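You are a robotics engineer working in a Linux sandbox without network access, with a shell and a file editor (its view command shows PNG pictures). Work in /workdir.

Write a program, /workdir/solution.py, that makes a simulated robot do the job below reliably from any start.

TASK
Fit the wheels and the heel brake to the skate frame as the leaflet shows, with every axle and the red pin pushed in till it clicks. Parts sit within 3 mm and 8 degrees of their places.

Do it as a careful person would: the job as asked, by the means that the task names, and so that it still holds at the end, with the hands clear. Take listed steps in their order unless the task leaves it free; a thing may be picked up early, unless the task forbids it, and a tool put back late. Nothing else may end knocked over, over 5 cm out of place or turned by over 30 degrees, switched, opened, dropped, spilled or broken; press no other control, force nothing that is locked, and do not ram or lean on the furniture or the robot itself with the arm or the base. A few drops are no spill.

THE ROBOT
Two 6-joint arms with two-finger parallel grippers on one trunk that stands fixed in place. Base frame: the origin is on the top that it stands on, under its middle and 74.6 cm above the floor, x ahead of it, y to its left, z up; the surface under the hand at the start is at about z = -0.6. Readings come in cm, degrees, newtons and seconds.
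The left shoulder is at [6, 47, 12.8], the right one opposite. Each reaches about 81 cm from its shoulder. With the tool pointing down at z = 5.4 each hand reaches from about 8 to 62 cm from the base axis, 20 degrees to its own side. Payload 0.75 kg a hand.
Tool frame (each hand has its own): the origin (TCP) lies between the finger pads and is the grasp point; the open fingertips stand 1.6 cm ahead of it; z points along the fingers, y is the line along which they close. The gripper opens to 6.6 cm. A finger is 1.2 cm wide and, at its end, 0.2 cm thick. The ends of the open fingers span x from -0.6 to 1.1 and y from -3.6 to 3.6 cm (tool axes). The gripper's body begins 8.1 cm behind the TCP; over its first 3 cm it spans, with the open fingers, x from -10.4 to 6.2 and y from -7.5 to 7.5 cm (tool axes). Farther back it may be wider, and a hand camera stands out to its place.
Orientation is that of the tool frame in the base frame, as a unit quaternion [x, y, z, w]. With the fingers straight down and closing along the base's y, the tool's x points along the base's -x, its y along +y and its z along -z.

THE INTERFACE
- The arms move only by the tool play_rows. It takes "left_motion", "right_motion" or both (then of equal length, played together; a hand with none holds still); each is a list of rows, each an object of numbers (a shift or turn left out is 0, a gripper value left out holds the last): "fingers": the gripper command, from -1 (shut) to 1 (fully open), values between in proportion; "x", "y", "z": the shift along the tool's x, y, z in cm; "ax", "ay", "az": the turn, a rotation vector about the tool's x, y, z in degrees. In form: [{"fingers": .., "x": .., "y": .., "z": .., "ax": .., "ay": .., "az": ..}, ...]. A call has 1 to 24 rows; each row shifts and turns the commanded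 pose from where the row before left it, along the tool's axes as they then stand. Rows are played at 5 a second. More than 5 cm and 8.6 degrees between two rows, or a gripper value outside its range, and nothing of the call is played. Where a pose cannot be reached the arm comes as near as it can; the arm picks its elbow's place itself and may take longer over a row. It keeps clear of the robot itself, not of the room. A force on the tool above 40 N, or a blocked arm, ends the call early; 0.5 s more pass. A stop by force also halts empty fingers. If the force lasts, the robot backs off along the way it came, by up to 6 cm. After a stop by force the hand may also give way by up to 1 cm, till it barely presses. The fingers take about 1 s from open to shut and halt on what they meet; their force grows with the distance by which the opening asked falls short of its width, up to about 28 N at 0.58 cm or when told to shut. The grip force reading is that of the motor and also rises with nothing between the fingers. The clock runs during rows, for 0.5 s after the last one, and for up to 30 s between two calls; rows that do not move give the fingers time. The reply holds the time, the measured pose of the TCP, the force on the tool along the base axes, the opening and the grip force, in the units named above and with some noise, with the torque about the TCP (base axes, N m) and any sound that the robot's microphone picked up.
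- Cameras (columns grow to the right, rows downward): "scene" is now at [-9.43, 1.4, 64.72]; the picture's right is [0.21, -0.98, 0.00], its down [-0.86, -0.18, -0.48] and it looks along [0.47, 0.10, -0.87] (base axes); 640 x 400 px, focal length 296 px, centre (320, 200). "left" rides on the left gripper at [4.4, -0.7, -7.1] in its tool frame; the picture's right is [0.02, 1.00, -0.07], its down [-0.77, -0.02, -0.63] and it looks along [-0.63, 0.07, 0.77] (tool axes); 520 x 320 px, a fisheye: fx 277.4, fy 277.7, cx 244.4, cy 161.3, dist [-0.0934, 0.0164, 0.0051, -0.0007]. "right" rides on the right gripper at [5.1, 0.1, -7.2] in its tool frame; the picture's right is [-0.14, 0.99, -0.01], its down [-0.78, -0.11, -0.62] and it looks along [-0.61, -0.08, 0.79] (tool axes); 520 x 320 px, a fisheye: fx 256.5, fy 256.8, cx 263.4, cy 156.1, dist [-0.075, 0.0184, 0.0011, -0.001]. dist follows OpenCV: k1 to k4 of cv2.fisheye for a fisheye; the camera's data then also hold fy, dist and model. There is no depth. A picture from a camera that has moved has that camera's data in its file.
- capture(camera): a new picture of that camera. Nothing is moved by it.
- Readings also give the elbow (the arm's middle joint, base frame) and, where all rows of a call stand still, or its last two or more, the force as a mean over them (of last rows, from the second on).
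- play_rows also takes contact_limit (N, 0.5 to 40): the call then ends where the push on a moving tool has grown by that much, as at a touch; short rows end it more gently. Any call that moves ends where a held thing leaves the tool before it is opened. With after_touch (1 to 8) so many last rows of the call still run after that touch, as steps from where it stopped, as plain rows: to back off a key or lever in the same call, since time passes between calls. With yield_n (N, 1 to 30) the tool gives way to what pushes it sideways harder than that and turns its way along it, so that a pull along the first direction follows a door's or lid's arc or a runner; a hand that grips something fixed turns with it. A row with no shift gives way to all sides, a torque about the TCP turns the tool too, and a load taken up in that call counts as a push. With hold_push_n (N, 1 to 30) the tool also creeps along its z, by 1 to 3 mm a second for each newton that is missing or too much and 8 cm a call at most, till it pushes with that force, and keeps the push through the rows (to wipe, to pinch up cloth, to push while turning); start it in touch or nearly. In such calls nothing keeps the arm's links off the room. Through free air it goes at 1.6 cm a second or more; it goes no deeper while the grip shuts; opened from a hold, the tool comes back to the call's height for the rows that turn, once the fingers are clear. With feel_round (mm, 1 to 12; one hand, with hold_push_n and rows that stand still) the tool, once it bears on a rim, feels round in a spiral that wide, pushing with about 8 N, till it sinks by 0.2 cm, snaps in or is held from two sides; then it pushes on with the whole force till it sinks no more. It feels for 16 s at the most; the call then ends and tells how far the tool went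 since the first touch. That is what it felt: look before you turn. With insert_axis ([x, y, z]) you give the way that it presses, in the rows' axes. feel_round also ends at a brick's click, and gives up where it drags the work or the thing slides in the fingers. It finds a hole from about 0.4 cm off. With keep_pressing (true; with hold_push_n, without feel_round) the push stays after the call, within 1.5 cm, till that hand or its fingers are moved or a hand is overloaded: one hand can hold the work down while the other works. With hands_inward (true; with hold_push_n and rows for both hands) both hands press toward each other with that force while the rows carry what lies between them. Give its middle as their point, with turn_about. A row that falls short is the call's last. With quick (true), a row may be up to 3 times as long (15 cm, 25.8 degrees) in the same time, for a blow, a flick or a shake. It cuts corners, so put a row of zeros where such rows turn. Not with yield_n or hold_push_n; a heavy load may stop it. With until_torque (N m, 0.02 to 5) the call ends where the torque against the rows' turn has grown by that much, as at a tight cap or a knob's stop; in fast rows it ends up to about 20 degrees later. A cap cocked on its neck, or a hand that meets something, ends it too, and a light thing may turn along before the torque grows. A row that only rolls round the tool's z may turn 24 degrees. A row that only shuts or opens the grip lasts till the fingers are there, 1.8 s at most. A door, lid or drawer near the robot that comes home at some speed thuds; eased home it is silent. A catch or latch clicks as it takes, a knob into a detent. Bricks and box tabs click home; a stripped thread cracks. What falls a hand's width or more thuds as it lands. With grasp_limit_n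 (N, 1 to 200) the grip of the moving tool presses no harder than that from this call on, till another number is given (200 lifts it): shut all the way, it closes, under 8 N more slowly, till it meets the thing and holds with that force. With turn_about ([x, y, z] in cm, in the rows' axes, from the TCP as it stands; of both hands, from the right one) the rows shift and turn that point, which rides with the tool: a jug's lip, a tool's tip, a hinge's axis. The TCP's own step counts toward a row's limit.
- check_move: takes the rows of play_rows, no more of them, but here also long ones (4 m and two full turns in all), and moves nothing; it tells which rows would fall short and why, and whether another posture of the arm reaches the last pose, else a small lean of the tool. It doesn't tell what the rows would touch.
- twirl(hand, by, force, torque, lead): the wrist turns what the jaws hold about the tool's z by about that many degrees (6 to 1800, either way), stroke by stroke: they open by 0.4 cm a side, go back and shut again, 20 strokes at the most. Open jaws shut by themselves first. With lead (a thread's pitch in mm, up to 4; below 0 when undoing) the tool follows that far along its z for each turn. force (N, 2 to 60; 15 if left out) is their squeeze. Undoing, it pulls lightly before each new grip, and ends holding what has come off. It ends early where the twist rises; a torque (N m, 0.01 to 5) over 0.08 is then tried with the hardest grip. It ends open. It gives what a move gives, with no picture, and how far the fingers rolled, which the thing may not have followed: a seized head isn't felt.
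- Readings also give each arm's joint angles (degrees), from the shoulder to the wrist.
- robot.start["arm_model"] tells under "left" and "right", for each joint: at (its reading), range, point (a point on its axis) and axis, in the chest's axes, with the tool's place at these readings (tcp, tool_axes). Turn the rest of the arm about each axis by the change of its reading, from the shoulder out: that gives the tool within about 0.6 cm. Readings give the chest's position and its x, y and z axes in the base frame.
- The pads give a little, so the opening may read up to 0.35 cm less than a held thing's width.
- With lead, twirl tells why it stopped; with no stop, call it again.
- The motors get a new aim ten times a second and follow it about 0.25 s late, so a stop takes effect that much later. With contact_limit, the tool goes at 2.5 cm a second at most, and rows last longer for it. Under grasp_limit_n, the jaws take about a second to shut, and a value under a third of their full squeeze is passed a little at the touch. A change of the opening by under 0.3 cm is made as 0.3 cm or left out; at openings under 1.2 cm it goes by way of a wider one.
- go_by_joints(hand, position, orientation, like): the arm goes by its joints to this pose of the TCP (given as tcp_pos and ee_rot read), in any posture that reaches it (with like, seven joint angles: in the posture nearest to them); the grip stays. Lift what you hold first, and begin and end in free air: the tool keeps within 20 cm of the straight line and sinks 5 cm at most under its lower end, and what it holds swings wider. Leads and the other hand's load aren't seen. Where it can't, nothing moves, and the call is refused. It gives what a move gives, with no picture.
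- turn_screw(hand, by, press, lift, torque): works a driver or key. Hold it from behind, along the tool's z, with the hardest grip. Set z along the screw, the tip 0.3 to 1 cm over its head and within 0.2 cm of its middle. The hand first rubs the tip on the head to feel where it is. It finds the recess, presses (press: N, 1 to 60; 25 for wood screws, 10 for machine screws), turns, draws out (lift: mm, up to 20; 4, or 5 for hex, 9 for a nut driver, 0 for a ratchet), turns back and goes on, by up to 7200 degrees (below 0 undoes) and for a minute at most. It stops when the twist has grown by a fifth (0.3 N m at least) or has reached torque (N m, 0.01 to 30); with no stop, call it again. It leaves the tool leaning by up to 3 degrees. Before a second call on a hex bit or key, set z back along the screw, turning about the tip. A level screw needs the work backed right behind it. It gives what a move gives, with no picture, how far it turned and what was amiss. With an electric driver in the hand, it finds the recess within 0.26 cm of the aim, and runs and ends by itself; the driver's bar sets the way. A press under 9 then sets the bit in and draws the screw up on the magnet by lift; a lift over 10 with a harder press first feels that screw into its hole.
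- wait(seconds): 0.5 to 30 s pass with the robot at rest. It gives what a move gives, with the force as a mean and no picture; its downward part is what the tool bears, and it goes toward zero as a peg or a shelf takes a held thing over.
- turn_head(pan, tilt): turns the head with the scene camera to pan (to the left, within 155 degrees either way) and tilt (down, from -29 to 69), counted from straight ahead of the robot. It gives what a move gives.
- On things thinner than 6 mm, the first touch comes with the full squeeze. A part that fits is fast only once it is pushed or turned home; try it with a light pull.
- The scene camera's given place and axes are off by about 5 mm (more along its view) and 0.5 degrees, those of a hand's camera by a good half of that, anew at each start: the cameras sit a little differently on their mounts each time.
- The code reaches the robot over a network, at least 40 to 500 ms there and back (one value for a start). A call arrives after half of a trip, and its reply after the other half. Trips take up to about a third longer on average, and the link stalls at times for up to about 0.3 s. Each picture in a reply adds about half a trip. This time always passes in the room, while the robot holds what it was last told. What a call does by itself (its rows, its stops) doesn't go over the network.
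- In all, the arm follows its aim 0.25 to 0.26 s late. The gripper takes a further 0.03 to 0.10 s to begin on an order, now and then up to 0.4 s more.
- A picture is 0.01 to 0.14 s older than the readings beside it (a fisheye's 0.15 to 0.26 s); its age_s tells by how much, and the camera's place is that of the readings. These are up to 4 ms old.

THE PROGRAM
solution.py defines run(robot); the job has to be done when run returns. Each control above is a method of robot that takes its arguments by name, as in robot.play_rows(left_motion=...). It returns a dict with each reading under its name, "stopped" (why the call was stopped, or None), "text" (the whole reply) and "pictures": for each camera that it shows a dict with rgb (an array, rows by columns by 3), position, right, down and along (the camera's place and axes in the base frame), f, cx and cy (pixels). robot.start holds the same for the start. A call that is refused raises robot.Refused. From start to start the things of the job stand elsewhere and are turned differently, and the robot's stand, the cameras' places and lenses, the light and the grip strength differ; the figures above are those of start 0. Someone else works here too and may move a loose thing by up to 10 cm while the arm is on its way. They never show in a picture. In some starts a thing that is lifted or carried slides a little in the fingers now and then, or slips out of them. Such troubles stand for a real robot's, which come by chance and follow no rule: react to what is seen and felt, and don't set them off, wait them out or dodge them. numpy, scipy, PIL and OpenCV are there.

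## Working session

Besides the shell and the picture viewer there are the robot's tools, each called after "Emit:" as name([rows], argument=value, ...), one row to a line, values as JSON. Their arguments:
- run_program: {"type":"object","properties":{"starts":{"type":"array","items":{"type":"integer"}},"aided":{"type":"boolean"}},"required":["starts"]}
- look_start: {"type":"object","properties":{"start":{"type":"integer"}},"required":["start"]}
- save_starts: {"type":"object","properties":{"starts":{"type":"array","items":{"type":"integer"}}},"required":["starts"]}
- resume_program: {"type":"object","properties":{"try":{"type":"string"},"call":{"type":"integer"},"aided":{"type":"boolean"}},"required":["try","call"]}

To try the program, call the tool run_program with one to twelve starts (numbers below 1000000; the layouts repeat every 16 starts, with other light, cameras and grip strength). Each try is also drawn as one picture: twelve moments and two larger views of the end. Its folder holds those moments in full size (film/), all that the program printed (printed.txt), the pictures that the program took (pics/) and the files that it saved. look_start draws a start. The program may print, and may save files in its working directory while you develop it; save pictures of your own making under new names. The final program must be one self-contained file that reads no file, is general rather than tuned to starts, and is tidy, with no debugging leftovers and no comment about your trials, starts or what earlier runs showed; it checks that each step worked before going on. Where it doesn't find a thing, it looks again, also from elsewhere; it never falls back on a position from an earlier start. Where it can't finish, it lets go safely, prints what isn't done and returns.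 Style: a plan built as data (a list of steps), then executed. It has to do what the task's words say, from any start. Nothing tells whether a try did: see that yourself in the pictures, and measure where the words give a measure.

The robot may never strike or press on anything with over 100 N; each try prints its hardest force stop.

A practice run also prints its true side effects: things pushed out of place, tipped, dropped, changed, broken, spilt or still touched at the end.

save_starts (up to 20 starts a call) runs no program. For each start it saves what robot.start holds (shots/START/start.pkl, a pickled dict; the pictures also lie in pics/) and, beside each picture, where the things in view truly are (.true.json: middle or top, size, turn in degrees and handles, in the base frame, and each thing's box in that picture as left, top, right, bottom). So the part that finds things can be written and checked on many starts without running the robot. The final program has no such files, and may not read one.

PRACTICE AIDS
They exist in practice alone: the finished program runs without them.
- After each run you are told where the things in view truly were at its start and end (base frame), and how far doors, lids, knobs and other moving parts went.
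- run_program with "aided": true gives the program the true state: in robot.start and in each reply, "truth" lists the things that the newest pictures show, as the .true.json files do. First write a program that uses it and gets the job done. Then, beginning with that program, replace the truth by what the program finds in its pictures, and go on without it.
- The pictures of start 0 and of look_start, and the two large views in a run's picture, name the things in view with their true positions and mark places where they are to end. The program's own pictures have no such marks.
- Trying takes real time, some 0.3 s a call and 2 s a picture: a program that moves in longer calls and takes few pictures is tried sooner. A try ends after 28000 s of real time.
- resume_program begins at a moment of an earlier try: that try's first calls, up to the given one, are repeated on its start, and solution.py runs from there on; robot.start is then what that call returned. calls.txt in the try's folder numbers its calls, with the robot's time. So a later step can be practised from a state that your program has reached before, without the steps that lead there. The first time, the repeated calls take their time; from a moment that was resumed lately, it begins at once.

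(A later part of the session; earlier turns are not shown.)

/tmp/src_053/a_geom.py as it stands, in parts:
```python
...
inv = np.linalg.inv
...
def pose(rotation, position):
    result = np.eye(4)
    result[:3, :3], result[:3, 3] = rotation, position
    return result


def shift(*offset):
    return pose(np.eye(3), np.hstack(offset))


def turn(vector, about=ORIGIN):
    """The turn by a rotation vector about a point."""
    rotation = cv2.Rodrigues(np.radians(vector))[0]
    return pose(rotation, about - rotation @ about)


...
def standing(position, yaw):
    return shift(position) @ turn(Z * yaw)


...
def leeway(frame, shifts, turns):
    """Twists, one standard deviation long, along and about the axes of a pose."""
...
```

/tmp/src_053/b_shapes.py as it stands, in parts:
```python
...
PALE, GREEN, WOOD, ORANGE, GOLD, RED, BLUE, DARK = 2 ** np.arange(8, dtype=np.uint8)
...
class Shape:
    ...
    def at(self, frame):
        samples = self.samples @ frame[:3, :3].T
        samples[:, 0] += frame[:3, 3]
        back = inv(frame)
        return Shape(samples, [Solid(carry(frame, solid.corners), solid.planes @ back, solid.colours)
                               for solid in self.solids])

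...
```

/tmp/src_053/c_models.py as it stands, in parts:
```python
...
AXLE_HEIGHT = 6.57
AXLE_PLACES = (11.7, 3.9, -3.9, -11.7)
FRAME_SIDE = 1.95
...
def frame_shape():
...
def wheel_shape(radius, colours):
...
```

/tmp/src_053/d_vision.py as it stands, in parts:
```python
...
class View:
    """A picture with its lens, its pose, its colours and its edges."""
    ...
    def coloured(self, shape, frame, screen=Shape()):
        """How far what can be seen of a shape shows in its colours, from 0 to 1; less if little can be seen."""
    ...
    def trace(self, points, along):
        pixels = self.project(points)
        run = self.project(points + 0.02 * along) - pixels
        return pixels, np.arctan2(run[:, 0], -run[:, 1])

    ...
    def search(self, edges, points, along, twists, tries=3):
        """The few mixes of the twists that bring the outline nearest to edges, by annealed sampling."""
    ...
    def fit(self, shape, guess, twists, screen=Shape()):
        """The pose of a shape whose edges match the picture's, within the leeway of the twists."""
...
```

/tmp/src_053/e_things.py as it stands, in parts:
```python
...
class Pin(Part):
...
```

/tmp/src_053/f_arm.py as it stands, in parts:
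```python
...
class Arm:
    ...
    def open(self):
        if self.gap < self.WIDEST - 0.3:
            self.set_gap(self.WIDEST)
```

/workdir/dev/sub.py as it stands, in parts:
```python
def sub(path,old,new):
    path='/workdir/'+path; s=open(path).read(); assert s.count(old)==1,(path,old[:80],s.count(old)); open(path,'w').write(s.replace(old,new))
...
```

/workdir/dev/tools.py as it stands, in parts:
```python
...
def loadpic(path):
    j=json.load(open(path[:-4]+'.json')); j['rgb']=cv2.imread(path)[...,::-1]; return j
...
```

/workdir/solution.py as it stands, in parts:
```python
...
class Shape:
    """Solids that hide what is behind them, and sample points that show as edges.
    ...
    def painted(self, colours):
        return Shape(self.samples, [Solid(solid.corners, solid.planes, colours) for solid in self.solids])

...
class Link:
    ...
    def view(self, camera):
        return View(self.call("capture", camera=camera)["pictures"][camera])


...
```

View /tmp/a.png

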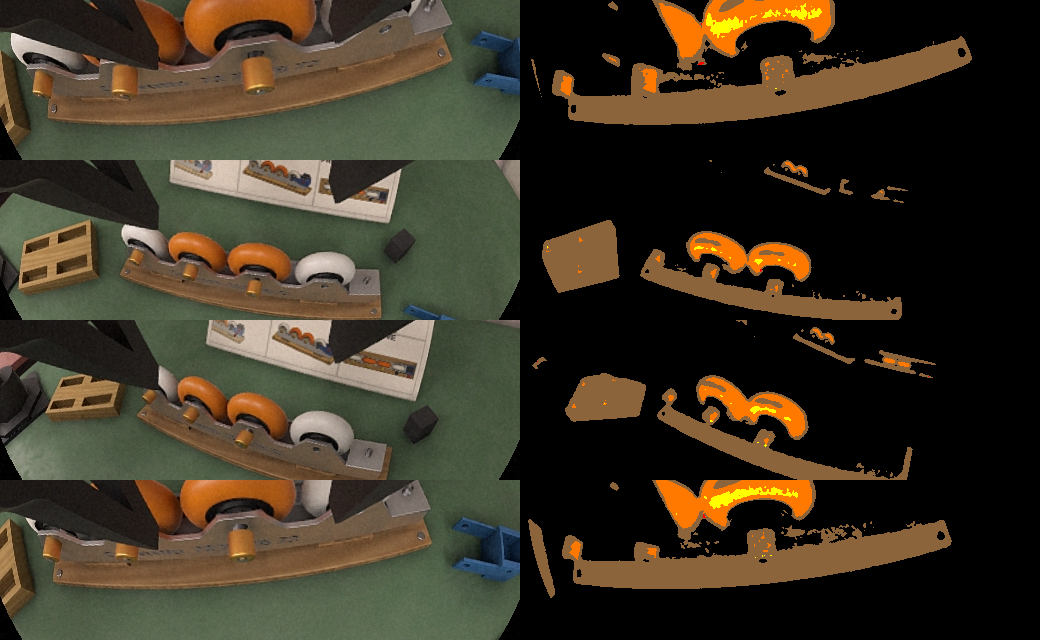

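```bash
cd /workdir; sed -n 7,20p src/d_vision.py; python - <<'E'
import glob,re,numpy as np
L=[];I=[]
for f in sorted(glob.glob('/workdir/runs/0[345]*/trace.txt')):
    if int(f.split('/')[3][:3])<37: continue
    fits=[];gold=False
    for l in open(f):
        if '========' in l: gold='gold axle' in l
        m=re.search(r'fit#\d+ refit share ([\d.]+) .* col ([\d.]+)',l)
        if m: fits.append((float(m[1]),float(m[2])))
        elif 'locate: gold' in l: L.append((*fits[-1],f.split('/')[3])); fits=[]
        elif 'inspect:' in l:
            if gold and len(fits)>=9: I.append((*max(fits[-9:],key=sum),f.split('/')[3]))
            fits=[]
for n,A in (('locate',L),('inspect',I)):
    a=np.array([x[:2] for x in A]); print(n,len(a),'share',np.percentile(a[:,0],[0,1,5,50]),'col',np.percentile(a[:,1],[0,1,5,50])); print(sorted(A,key=lambda x:x[1])[:6])
E
cat > /tmp/t444.py <<'E'
exec(open('/workdir/dev/tools.py').read())
pin=Pin("gold axle", GOLD | ORANGE, 0.78, 0.39, 4.12); pin2=Pin("gold axle", GOLD | ORANGE|WOOD, 0.78, 0.39, 4.12)
fs=frame_shape()
for y,c,r in zip(AXLE_PLACES,(PALE,ORANGE,ORANGE,PALE),(3.6,3.8,3.8,3.6)): fs=fs+wheel_shape(r,c).at(shift(0,y,AXLE_HEIGHT))
F0=standing(np.array([36.15,-1.75,5.8-AXLE_HEIGHT]),8.1); rng=np.random.default_rng(0)
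for n in ('320_right','322_right','324_right','333_right'):
    v=View(loadpic('/workdir/runs/053_start444/pics/%s.png'%n))
    fits=[v.fit(fs,v.pose@turn(rng.normal(0,2.5,3))@inv(v.pose)@F0,leeway(F0,1.0,3)) for _ in range(25)]
    b=max(fits,key=lambda f:f.share); F=b.pose; scr=fs.at(F)
    for k in (2,3):
        r=[]
        for d in np.arange(0,3.3,.4):
            g=F@shift(-FRAME_SIDE-d,AXLE_PLACES[k],AXLE_HEIGHT); f=v.fit(pin.shape,g,leeway(shift(g[:3,3]),(.2,.12,.12),2),scr)
            r.append((f.share,f.merit,v.coloured(pin.shape,f.pose,scr),v.coloured(pin2.shape,f.pose,scr),(inv(F)@f.pose)[0,3]+FRAME_SIDE))
        print(n,'frame %.2f'%b.share,'hole',k+1,np.array(max(r,key=lambda x:x[1]+x[2])))
E
python /tmp/t444.py
```

```text
def name_colours(rgb):
    """Each pixel's colour, going by the logarithms of red and blue over green."""
    logs = np.log(rgb + 12)
    tint, light = logs[..., ::2] - logs[..., 1:2], logs.mean(axis=2)
    some, cast = tint[light > 3.4][::7], np.array([0.06, -0.04])
    for _ in range(6):
        cast = np.vstack([cast, some[norm(some - cast, axis=1) < 0.11]]).mean(axis=0)
    nearest = np.argmin([((tint - cast - value) ** 2).sum(axis=2) for value in TINTS.values()], axis=0)
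    colours = np.array(list(TINTS))[nearest]
    table = np.median(light[colours == GREEN] if GREEN in colours else light)
    return np.where((colours == PALE) & (light < table - 0.05), DARK, colours)


locate 558 share [0.7    0.7557 0.78   0.84  ] col [0.22   0.2857 0.5585 0.81  ]
[(0.84, 0.22, '041_start301'), (0.78, 0.23, '042_start301'), (0.86, 0.23, '042_start301'), (0.77, 0.25, '043_start301'), (0.87, 0.26, '041_start301'), (0.83, 0.28, '042_start301')]
inspect 365 share [0.67   0.7028 0.792  0.89  ] col [0.21   0.3592 0.41   0.69  ]
[(0.95, 0.21, '037_start34'), (0.94, 0.31, '037_start34'), (0.91, 0.32, '041_start302'), (0.93, 0.34, '038_start105'), (0.92, 0.37, '037_start34'), (0.94, 0.37, '042_start301')]
320_right frame 0.64 hole 3 [ 0.79  0.78  0.14  0.98 -0.48]
320_right frame 0.64 hole 4 [ 0.22  0.22  0.35  0.93 -1.77]
322_right frame 0.72 hole 3 [ 0.69  0.68  0.17  0.92 -0.61]
322_right frame 0.72 hole 4 [ 0.22  0.22  0.27  0.94 -2.09]
324_right frame 0.70 hole 3 [ 0.67  0.66  0.19  0.95 -0.37]
324_right frame 0.70 hole 4 [ 0.27  0.27  0.37  0.94 -2.79]
333_right frame 0.58 hole 3 [ 0.73  0.72  0.13  1.   -0.51]
333_right frame 0.58 hole 4 [ 0.21  0.2   0.34  0.95 -1.88]
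```

```bash
cd /workdir && sed -n 225,300p src/h_bench.py && cat dev/sub.py && cat /tmp/t444.py
```

```text
            sights = [sight for sight in thing.sights() if angle_between(sight, point - view.eye) > 20]

    def seek(self, thing):
        """Looks for a thing with the hands' cameras; the longer it takes, the less sure a sighting will do."""
        visited, seen = [], []
        for point in self.leads(thing):
            if all(norm(point - other) > 4 for other in visited):
                enough = max(1.5 - 0.04 * len(visited), 1.1)
                visited.append(point)
                with suppress(Trouble):
                    for sighting in self.examine(thing, point):
                        seen.append(sighting)
                        if sighting[0] > enough:
                            break
                score, frame, view = max(seen, key=itemgetter(0), default=(0, None, None))
                if score > enough:
                    thing.seen_close = True
                    return self.adopt(thing, frame, view)
                thing.lose()
        raise Hopeless(f"can't find the {thing.name}")

    def see_frame(self, arm, view):
        return self.calibration.see_frame(arm, view, self.frame.shape, self.screen(self.frame))

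    def calibrate(self, arm):
        """Shows a hand's camera its own fingers, and the frame from several sides."""
        side = np.sign(arm.chain.shoulder[1])
        good = 0
        for place, yaw, distance in ((8, -70, 30), (11, 0, 21), (3, -90, 19), (0, -10, 19), (8, -45, 25), (10, -110, 22)):
            point = carry(self.frame.pose, (0, side * place - 2, 4))
            view = self.look_from(self.viewpoints(arm, point, distance, Shape(), heading(self.frame.pose[:, 0]) + side * yaw))
            self.calibration.see_fingers(arm, view)
            good += self.see_frame(arm, view)
            if good == 4:
                return
        raise Trouble(f"the {arm.side} camera doesn't make out the frame")

    def refit(self, thing, view, shifts, turns, guesses=None):
        """Corrects a thing's pose by a picture; tells whether it was there."""
        screen, shape = self.screen(thing), thing.whole()
        fits = [view.fit(shape, guess, leeway(shift(guess[:3, 3]), shifts, turns), screen) for guess in guesses or [thing.pose]]
        coloured, fit = max(((view.coloured(shape, fit.pose, screen), fit) for fit in fits),
                            key=lambda entry: entry[0] + entry[1].merit)
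        if fit.share < 0.5 or coloured < np.clip(0.95 - fit.share, 0.12, 0.35):
            return False
        thing.put(fit.pose)
        return True

    def locate(self, part, view):
        """Corrects a loose part's pose, and its stand's; what isn't there any more counts as lost."""
        base = part.unit
        tilt = 0.4 if base.lies_flat(self.level) else 4
        if not self.refit(base, view, (0.3, 0.3, 0.2), (tilt, tilt, 2.5)):
            base.lose()
        elif base is not part and not self.refit(part, view, (0.2, 0.2, 0.1), 2):
            part.lose()
        if not part.found:
            raise Trouble(f"the {part.name} is not where it was")


def sub(path,old,new):
    path='/workdir/'+path; s=open(path).read(); assert s.count(old)==1,(path,old[:80],s.count(old)); open(path,'w').write(s.replace(old,new))
def between(path,a,b,new):
    path='/workdir/'+path; s=open(path).read(); i=s.index(a); j=s.index(b,i) if b else len(s); open(path,'w').write(s[:i]+new+s[j:])
exec(open('/workdir/dev/tools.py').read())
pin=Pin("gold axle", GOLD | ORANGE, 0.78, 0.39, 4.12); pin2=Pin("gold axle", GOLD | ORANGE|WOOD, 0.78, 0.39, 4.12)
fs=frame_shape()
for y,c,r in zip(AXLE_PLACES,(PALE,ORANGE,ORANGE,PALE),(3.6,3.8,3.8,3.6)): fs=fs+wheel_shape(r,c).at(shift(0,y,AXLE_HEIGHT))
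F0=standing(np.array([36.15,-1.75,5.8-AXLE_HEIGHT]),8.1); rng=np.random.default_rng(0)
for n in ('320_right','322_right','324_right','333_right'):
    v=View(loadpic('/workdir/runs/053_start444/pics/%s.png'%n))
    fits=[v.fit(fs,v.pose@turn(rng.normal(0,2.5,3))@inv(v.pose)@F0,leeway(F0,1.0,3)) for _ in range(25)]
    b=max(fits,key=lambda f:f.share); F=b.pose; scr=fs.at(F)
    for k in (2,3):
        r=[]
        for d in np.arange(0,3.3,.4):
            g=F@shift(-FRAME_SIDE-d,AXLE_PLACES[k],AXLE_HEIGHT); f=v.fit(pin.shape,g,leeway(shift(g[:3,3]),(.2,.12,.12),2),scr)
            r.append((f.share,f.merit,v.coloured(pin.shape,f.pose,scr),v.coloured(pin2.shape,f.pose,scr),(inv(F)@f.pose)[0,3]+FRAME_SIDE))
        print(n,'frame %.2f'%b.share,'hole',k+1,np.array(max(r,key=lambda x:x[1]+x[2])))
```

```bash
cd /workdir && grep -n "refit\|coloured\|WOOD\|GOLD" src/*.py && grep -n "def coloured" -A22 src/d_vision.py && grep -n "def classify\|def colour" -A32 src/d_vision.py | head -80
```

```text
src/b_shapes.py:3:PALE, GREEN, WOOD, ORANGE, GOLD, RED, BLUE, DARK = 2 ** np.arange(8, dtype=np.uint8)
src/c_models.py:26:    board = box((-3.94, 3.94), (16.83, -20.83), (0, 1.26)).painted(WOOD)
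src/c_models.py:75:    return (box((-3.5, 3.5), (-10, 10), (0, 1.07)) + ridge).painted(WOOD)
src/c_models.py:80:    return box((-5.6, 5.6), (-9, 9), (0, 2.5)).painted(WOOD) + join(slot.at(shift(place[:2, 3], 0)) for place in RACK_SLOTS)
src/d_vision.py:4:TINTS = {PALE: (0, 0), GREEN: (-0.23, -0.1), WOOD: (0.21, -0.35), ORANGE: (0.58, -0.75),
src/d_vision.py:5:         GOLD: (0.18, -1.0), RED: (0.8, -0.1), BLUE: (-0.4, 0.4)}
src/d_vision.py:162:    def coloured(self, shape, frame, screen=Shape()):
src/e_things.py:114:        shares = [[view.coloured(part.shape, place) for place in self.places(part)] for part in self.contents]
src/e_things.py:197:        return 0.5 * (view.coloured(self.head, frame, screen) - 0.7)
src/e_things.py:231:    wheels = [Wheel(*data) for data in [("white wheel", PALE, 3.6), ("orange wheel", ORANGE | GOLD | RED, 3.8)] * 2]
src/e_things.py:236:    pins = [Pin("gold axle", GOLD | ORANGE, 0.78, 0.39, 4.12) for _ in range(3)]
src/e_zlookout.py:123:        score = fit.merit + view.coloured(shape, fit.pose, screen) + thing.marked(view, fit.pose, screen)
src/e_zlookout.py:137:            guesses = [nest for nest in thing.nest_poses() if self.view.coloured(self.shape, nest, self.screen) > 0.5]
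src/h_bench.py:262:    def refit(self, thing, view, shifts, turns, guesses=None):
src/h_bench.py:266:        coloured, fit = max(((view.coloured(shape, fit.pose, screen), fit) for fit in fits),
src/h_bench.py:268:        if fit.share < 0.5 or coloured < np.clip(0.95 - fit.share, 0.12, 0.35):
src/h_bench.py:277:        if not self.refit(base, view, (0.3, 0.3, 0.2), (tilt, tilt, 2.5)):
src/h_bench.py:279:        elif base is not part and not self.refit(part, view, (0.2, 0.2, 0.1), 2):
src/i_job.py:244:            self.bench.refit(self.base, view, 0.04, 0.25)
src/i_job.py:388:            seen |= bench.refit(part, view, (0.2, 0.12, 0.12) if part.clicks else 0.2, 2, guesses)
162:    def coloured(self, shape, frame, screen=Shape()):
163-        """How far what can be seen of a shape shows in its colours, from 0 to 1; less if little can be seen."""
164-        points, normals, colours = shape.skin
165-        points = carry(frame, points + 0.02 * normals)
166-        pixels = self.project(points)
167-        areas = np.abs((normals @ frame[:3, :3].T * unit(points - self.eye)).sum(axis=1))
168-        areas *= ~shape.bulk().at(frame).hides(points, self.eye)
169-        shown = areas * (self.shows(pixels) & ~screen.hides(points, self.eye))
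170-        return shown @ (self.sample(self.colours, pixels) & colours > 0) / max(shown.sum(), 0.4 * areas.sum(), 1)
171-
172-    def outline(self, shape, screen, cell=3.0):
173-        """The samples of a placed shape that show as edges: points and their edges' directions."""
174-        point, normal, along = shape.samples.transpose(1, 0, 2)
175-        sight = unit(point - self.eye)
176-        curved = ~along.any(axis=1)
177-        keep = ~curved | (np.abs((normal * sight).sum(axis=1)) < 0.066)
178-        point, normal, along, sight, curved = (a[keep] for a in (point, normal, along, sight, curved))
179-        along = np.where(curved[:, None], np.cross(normal, sight), along)
180-        pixels, angles = self.trace(point, along)
181-        keep = np.flatnonzero(self.shows(pixels))
182-        keep = keep[~(shape.bulk() + screen.bulk()).hides(point[keep] + 0.03 * normal[keep], self.eye)]
183-        cells = np.c_[pixels[keep] // cell, np.round(angles[keep] * 4 / np.pi) % 4] @ [4, 4000, 1]
184-        keep = keep[np.unique(cells, return_index=True)[1]]
162:    def coloured(self, shape, frame, screen=Shape()):
163-        """How far what can be seen of a shape shows in its colours, from 0 to 1; less if little can be seen."""
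164-        points, normals, colours = shape.skin
165-        points = carry(frame, points + 0.02 * normals)
166-        pixels = self.project(points)
167-        areas = np.abs((normals @ frame[:3, :3].T * unit(points - self.eye)).sum(axis=1))
168-        areas *= ~shape.bulk().at(frame).hides(points, self.eye)
169-        shown = areas * (self.shows(pixels) & ~screen.hides(points, self.eye))
170-        return shown @ (self.sample(self.colours, pixels) & colours > 0) / max(shown.sum(), 0.4 * areas.sum(), 1)
171-
172-    def outline(self, shape, screen, cell=3.0):
173-        """The samples of a placed shape that show as edges: points and their edges' directions."""
174-        point, normal, along = shape.samples.transpose(1, 0, 2)
175-        sight = unit(point - self.eye)
176-        curved = ~along.any(axis=1)
177-        keep = ~curved | (np.abs((normal * sight).sum(axis=1)) < 0.066)
178-        point, normal, along, sight, curved = (a[keep] for a in (point, normal, along, sight, curved))
179-        along = np.where(curved[:, None], np.cross(normal, sight), along)
180-        pixels, angles = self.trace(point, along)
181-        keep = np.flatnonzero(self.shows(pixels))
182-        keep = keep[~(shape.bulk() + screen.bulk()).hides(point[keep] + 0.03 * normal[keep], self.eye)]
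183-        cells = np.c_[pixels[keep] // cell, np.round(angles[keep] * 4 / np.pi) % 4] @ [4, 4000, 1]
184-        keep = keep[np.unique(cells, return_index=True)[1]]
185-        return point[keep], along[keep]
186-
187-    def trace(self, points, along):
188-        pixels = self.project(points)
189-        run = self.project(points + 0.02 * along) - pixels
190-        return pixels, np.arctan2(run[:, 0], -run[:, 1])
191-
192-    def flow(self, points, twists):
193-        """How far each twist moves each point in the picture."""
194-        steps = twists[:, None, :3] + np.cross(twists[:, None, 3:], points)
```

```bash
cd /workdir && grep -n "def inspect" -A40 src/i_job.py; sed -n 1,30p src/b_shapes.py
```

```text
379:    def inspect(self, arm):
380-        """Sees how the part sits once the hand is clear of it: from there, else from elsewhere."""
381-        bench, part, seen = self.bench, self.part, False
382-        bench.withdraw(arm)
383-        arm.open()
384-        for sight in (None, (0.5, 0, -1), (1, 0.7, -1.5), (1, -0.7, -1.5)):
385-            view = bench.look_at(part, part.middle, [bench.frame.pose[:3, :3] @ sight]) if sight else arm.look()
386-            bench.see_frame(view.arm, view)
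387-            guesses = [self.seat(distance) for distance in np.arange(0, 3.3, 0.4)] if part.clicks else None
388-            seen |= bench.refit(part, view, (0.2, 0.12, 0.12) if part.clicks else 0.2, 2, guesses)
389-            if seen and (self.seated or part.clicks and not self.clicked):
390-                return
391-        if not seen and self.clicked:
392-            part.put(self.seat())
393-        elif not seen:
394-            part.lose()
395-            raise Trouble(f"the {part.name} is not in its place")
396-
397-    def verify(self):
398-        if self.part.clicks and not (self.clicked and self.seated):
399-            self.clicks_before = self.bench.link.clicks
400-            raise Trouble(f"the {self.part.name} hasn't clicked home")
401-        if not self.seated:
402-            self.part.put(self.part.pose, self.bench.calibration)
403-            self.part.seen_close = True
404-            raise Trouble(f"the {self.part.name} doesn't sit right")
405-
406-    def back_off(self):
407-        """Brings the hand at work out into free air, with the part if it still holds it."""
408-        bench = self.bench
409-        if self.held and self.hold.empty:
410-            self.part.lose()
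411-        for arm in bench.arms:
412-            with suppress(Trouble):
413-                if self.part.bearer is arm:
414-                    if self.misfit()[0] < self.part.free[1]:
415-                        arm.slide(self.goal(self.part.free[0]), 0.4, ORIGIN)
416-                elif not arm.parked:
417-                    arm.set_gap(arm.gap + Hold.GAP_TO_LEAVE)
418-                    arm.slide(arm.pose @ Hold.CLEAR, 0.8, ORIGIN)
419-
# ---------------------------------------------------------------- shapes

PALE, GREEN, WOOD, ORANGE, GOLD, RED, BLUE, DARK = 2 ** np.arange(8, dtype=np.uint8)


class Solid:
    """A convex body: its corners, the planes that bound it, and the colours that it may show in."""

    def __init__(self, corners, planes=None, colours=DARK):
        self.corners, self.colours = np.asarray(corners, float), colours
        self.planes = np.unique(ConvexHull(corners).equations.round(5) + 0.0, axis=0) if planes is None else planes

    def met(self, eye, sights):
        """Which of the lines of sight meet it, and at what distance."""
        middle = self.corners.mean(axis=0) - eye
        radius = norm(self.corners - eye - middle, axis=1).max()
        near = np.flatnonzero(middle @ middle - (sights @ middle) ** 2 < radius ** 2)
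        slope = sights[near] @ self.planes[:, :3].T + 1e-12
        crossing = -(self.planes[:, :3] @ eye + self.planes[:, 3]) / slope
        enters = np.where(slope < 0, crossing, 0).max(axis=1, initial=0)
        meets = enters < np.where(slope > 0, crossing, np.inf).min(axis=1, initial=np.inf)
        return near[meets], enters[meets]


class Shape:
    """Solids that hide what is behind them, and sample points that show as edges.

    A sample is a point, its outward normal and the direction of its edge. On a curved
    surface that direction is zero: such a sample shows only where it is on the outline.
    """
```

```bash
cd /workdir && grep -n "def painted" -A6 src/b_shapes.py; sed -n 1,40p src/e_things.py; sed -n 170,245p src/e_things.py
```

```text
48:    def painted(self, colours):
49-        return Shape(self.samples, [Solid(solid.corners, solid.planes, colours) for solid in self.solids])
50-
51-    def bulk(self):
52-        return Shape(solids=self.solids)
53-
54-    @cached_property

# ---------------------------------------------------------------- what is known of each thing

DOWN = turn(180 * Y)
FINGERTIP = np.array([0.3, 0, 1.4])
HALF_TURNS = [SAME, turn(180 * Z)]
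ROLLS = [turn(angle * X) for angle in range(0, 360, 10)]
ON_EACH_FACE = [turn(vector) for vector in (ORIGIN, 90 * X, 180 * Y, 90 * Y, -90 * Y, -90 * X)]


class Thing:
    """A shape and its pose on whatever bears it.

    Its postures are the ways it can lie on a table, the usual one first. Its nests are the places on
    other things that it may fall into. In them, some share of it may seem sunk into the other thing.
    """

    postures = [SAME]
    lookalikes = [SAME]
    contents = ()
    viewed_from = 27
    most_sunk = 0.22
    bearer = local = last_seen = None
    seen_close = fallen = False

    def __init__(self, name, shape):
        self.name, self.shape, self.nests = name, shape, []

    @property
    def pose(self):
        return self.bearer.pose @ self.local

    @property
    def middle(self):
        return carry(self.pose, self.shape.middle)

    @property
    def found(self):
        return self.bearer is not None and (not isinstance(self.bearer, Thing) or self.bearer.found)

    def __init__(self, name, colours, radius):
        super().__init__(name, wheel_shape(radius, colours))


class Pin(Part):
    postures = [turn(5 * Y)]
    way = X
    twins = ROLLS
    steadiness = 0.004
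    clicks = True
    presses = [roll @ Grip((-2.2, 0, -0.15), 0, pitch, 0).pose for roll in ROLLS for pitch in (30, 45)]

    def __init__(self, name, colours, head, shaft, length):
        super().__init__(name, pin_shape(head, shaft, length, colours))
        self.head = Shape(solids=self.shape.solids[:2])
        self.grips = [Grip((-back, 0, -0.1), 0, pitch, 2 * head, cost) for back, pitch, cost in
                      ((0.8, -35, 4), (0.8, -18, 3.5), (1.2, 0, 3), (1.05, 12, 1.5), (1.0, 25, 0), (1.0, 35, 0.3), (1.0, 45, 1))]
        self.grips += [Grip((-0.9, 0, 0.2), 0, pitch, 2 * head, 14) for pitch in (-20, 10, 30)]
        self.free, self.tight = (length + 2, length + 0.4), (length - 0.7, length - 1.6)
        astride = ((length - HEAD_LENGTH) / 2 - 0.12, 0, 0.6)
        self.pinches = [roll @ Grip(astride, yaw, 0, 0, posture=turn(-5 * Y)).pose for roll in ROLLS for yaw in (-90, 90)]

    def sights(self):
        return [side * np.cross(self.pose[:3, 0], Z) - 1.5 * Z for side in (-1, 1)]

    def marked(self, view, frame, screen):
        """How well the head shows."""
        return 0.5 * (view.coloured(self.head, frame, screen) - 0.7)


class Holder(Part):
    postures = ON_EACH_FACE[:5]
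    lookalikes = [SAME, turn(180 * Y)]
    grips = [Grip((0, 0.8, 2.1), yaw, pitch, 4.6, cost)
             for yaw, cost in ((90, 0), (-90, 4)) for pitch in range(0, 360, 10)]
    grips += [Grip((1.7 * side, 0.8, 1.84), yaw, pitch, 3.68, 0, turn(90 * side * Y))
              for side in (-1, 1) for yaw in (-90, 90) for pitch in (-45, -30, 30, 45)]
    grips += [Grip((0.01 * pitch * side, 0, 2.9), 90 - 90 * side, pitch, 4.5, 1)
              for side in (-1, 1) for pitch in (-40, -30, 35, 45, 55)]
    free, tight = (5.6, 2.7), (1.7, 0.6, 0)


class Pad(Part):
    postures = ON_EACH_FACE
    twins = HALF_TURNS
    lookalikes = [face @ turn(yaw * Z) for face in ON_EACH_FACE for yaw in (0, 90)]
    grips = [Grip((0, 0, 3.05 if abs(pitch) < 70 else 1.6), yaw, pitch, 3.02 if yaw else 3.6, 2 * (pitch % 90 == 60))
             for yaw in (0, 90) for pitch in range(-150, 151, 15)]
    grips += [Grip((0, 0, 1.9), yaw, pitch, 3.8, 1, turn(90 * X)) for yaw in (0, 180) for pitch in range(0, 180, 30)]
    free, tight = (4.0, 2.6), (1.5, 0.15)

    def marked(self, view, frame, screen):
        """How well the bore stands out from the face round it."""
        facing = unit(carry(inv(frame), view.eye) - self.shape.middle)[0]
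        mouth = PAD_BORE * (np.sign(facing), 1, 1)
        inner, outer = (view.sample(view.grey, view.project(carry(frame, mouth + radius * spokes(16)))) for radius in (0.2, 0.7))
        contrast = norm(inner - outer.mean()) / 4 / (outer.std() + 0.5)
        return 0.08 * np.clip(contrast - 1, 0, 3) * (abs(facing) > 0.015 * norm(view.eye - frame[:3, 3]))


def make_rack():
    wheels = [Wheel(*data) for data in [("white wheel", PALE, 3.6), ("orange wheel", ORANGE | GOLD | RED, 3.8)] * 2]
    return Stand("wheel rack", rack_shape(), RACK_SLOTS, wheels)


def make_rest():
    pins = [Pin("gold axle", GOLD | ORANGE, 0.78, 0.39, 4.12) for _ in range(3)]
    pins += [Pin("black axle", DARK, 0.78, 0.39, 4.84), Pin("red pin", RED | ORANGE, 0.67, 0.27, 4.84)]
    return Stand("axle rest", rest_shape(), REST_SLOTS, pins)
```

```bash
cd /workdir && diff -r src /tmp/src_053 && echo same; cat > /tmp/fix.py <<'E'
exec(open('/workdir/dev/sub.py').read())
sub('src/e_things.py', '''    other things that it may fall into. In them, some share of it may seem sunk into the other thing.
    """
''', '''    other things that it may fall into. In them, some share of it may seem sunk into the other thing.
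    In bright light it may pale to another colour.
    """
''')
sub('src/e_things.py', '''    most_sunk = 0.22
    bearer''', '''    most_sunk = 0.22
    pales_to = None
    bearer''')
sub('src/e_things.py', '''        self.head = Shape(solids=self.shape.solids[:2])
''', '''        self.head = Shape(solids=self.shape.solids[:2])
        self.pales_to = WOOD if colours & GOLD else None
''')
sub('src/h_bench.py', '''        if fit.share < 0.5 or coloured <''', '''        if thing.pales_to:
            coloured += 0.3 * view.coloured(shape.painted(thing.pales_to), fit.pose, screen)
        if fit.share < 0.5 or coloured <''')
E
python3 /tmp/fix.py && dev/build.sh final && diff solution.py /tmp/solution_053.py; python3 -c "import ast;ast.parse(open('/workdir/solution.py').read())"; cat dev/tools.py | head -20
```

```text
same
644d643
<     In bright light it may pale to another colour.
652d650
<     pales_to = None
815d812
<         self.pales_to = WOOD if colours & GOLD else None
1637,1638d1633
<         if thing.pales_to:
<             coloured += 0.3 * view.coloured(shape.painted(thing.pales_to), fit.pose, screen)
import json,pickle,glob,sys,os,time
for f in sorted(glob.glob('/workdir/src/*.py')): exec(compile(open(f).read(),f,'exec'))
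np.set_printoptions(precision=2,suppress=True,linewidth=170)
def loadpic(path):
    j=json.load(open(path[:-4]+'.json')); j['rgb']=cv2.imread(path)[...,::-1]; return j
def draw(v,items,screen=Shape(),sc=2,edges=False,label='',crop=None):
    im=cv2.resize((255*(v.rgb[...,::-1]/255)**.75).astype(np.uint8),None,fx=sc,fy=sc,interpolation=cv2.INTER_CUBIC)
    if edges:
        for p in (v.matt_edges.pixels+.5)*sc: im[min(int(p[1]),im.shape[0]-1),min(int(p[0]),im.shape[1]-1)]=(255,255,0)
    for s in items:
        P,A=v.outline(s,screen)
        if not len(P): continue
        _,miss,tr=v.matt_edges.match(*v.trace(P,A))
        for p,m,t in zip((v.project(P)+.5)*sc,miss,tr):
            cv2.circle(im,(int(p[0]),int(p[1])),1 if sc>=2 else 0,(0,255,0) if abs(m)<1.2 and t>.3 else (0,0,255),-1)
    if crop is not None:
        c,w,h=crop; im=cv2.getRectSubPix(im,(int(w*sc),int(h*sc)),tuple(float(round(x*sc))+.5 for x in c))
    if v.fisheye is not None: im=np.ascontiguousarray(im[::-1,::-1])
    cv2.putText(im,label,(4,14),0,.5,(0,255,255),1)
    return im
```

```bash
cd /workdir && cat > /tmp/t444b.py <<'E'
exec(open('/workdir/dev/tools.py').read())
pin=Pin("gold axle", GOLD | ORANGE, 0.78, 0.39, 4.12)
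print(pin.pales_to, Pin("r", RED|ORANGE, .67,.27,4.84).pales_to, Pin("b", DARK, .67,.27,4.84).pales_to)
fs=frame_shape()
for y,c,r in zip(AXLE_PLACES,(PALE,ORANGE,ORANGE,PALE),(3.6,3.8,3.8,3.6)): fs=fs+wheel_shape(r,c).at(shift(0,y,AXLE_HEIGHT))
F0=standing(np.array([36.15,-1.75,5.8-AXLE_HEIGHT]),8.1); rng=np.random.default_rng(0)
for n in ('320_right','322_right','324_right','333_right'):
    v=View(loadpic('/workdir/runs/053_start444/pics/%s.png'%n))
    fits=[v.fit(fs,v.pose@turn(rng.normal(0,2.5,3))@inv(v.pose)@F0,leeway(F0,1.0,3)) for _ in range(25)]
    b=max(fits,key=lambda f:f.share); F=b.pose; scr=fs.at(F)
    for k in (2,3):
        r=[]
        for d in np.arange(0,3.3,.4):
            g=F@shift(-FRAME_SIDE-d,AXLE_PLACES[k],AXLE_HEIGHT); f=v.fit(pin.shape,g,leeway(shift(g[:3,3]),(.2,.12,.12),2),scr)
            r.append((v.coloured(pin.shape,f.pose,scr),f))
        c,f=max(r,key=lambda x:x[0]+x[1].merit)
        c2=c+0.3*v.coloured(pin.shape.painted(pin.pales_to),f.pose,scr)
        ok=lambda c: not(f.share<0.5 or c<np.clip(.95-f.share,.12,.35))
        print(n,'hole',k+1,'share %.2f col %.2f -> %.2f'%(f.share,c,c2),'before',ok(c),'now',ok(c2))
E
python3 /tmp/t444b.py
```

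```text
4 None None
320_right hole 3 share 0.79 col 0.14 -> 0.39 before False now True
320_right hole 4 share 0.22 col 0.35 -> 0.52 before False now False
322_right hole 3 share 0.69 col 0.17 -> 0.42 before False now True
322_right hole 4 share 0.22 col 0.27 -> 0.49 before False now False
324_right hole 3 share 0.67 col 0.19 -> 0.42 before False now True
324_right hole 4 share 0.27 col 0.37 -> 0.56 before False now False
333_right hole 3 share 0.73 col 0.13 -> 0.39 before False now True
333_right hole 4 share 0.21 col 0.34 -> 0.53 before False now False
```

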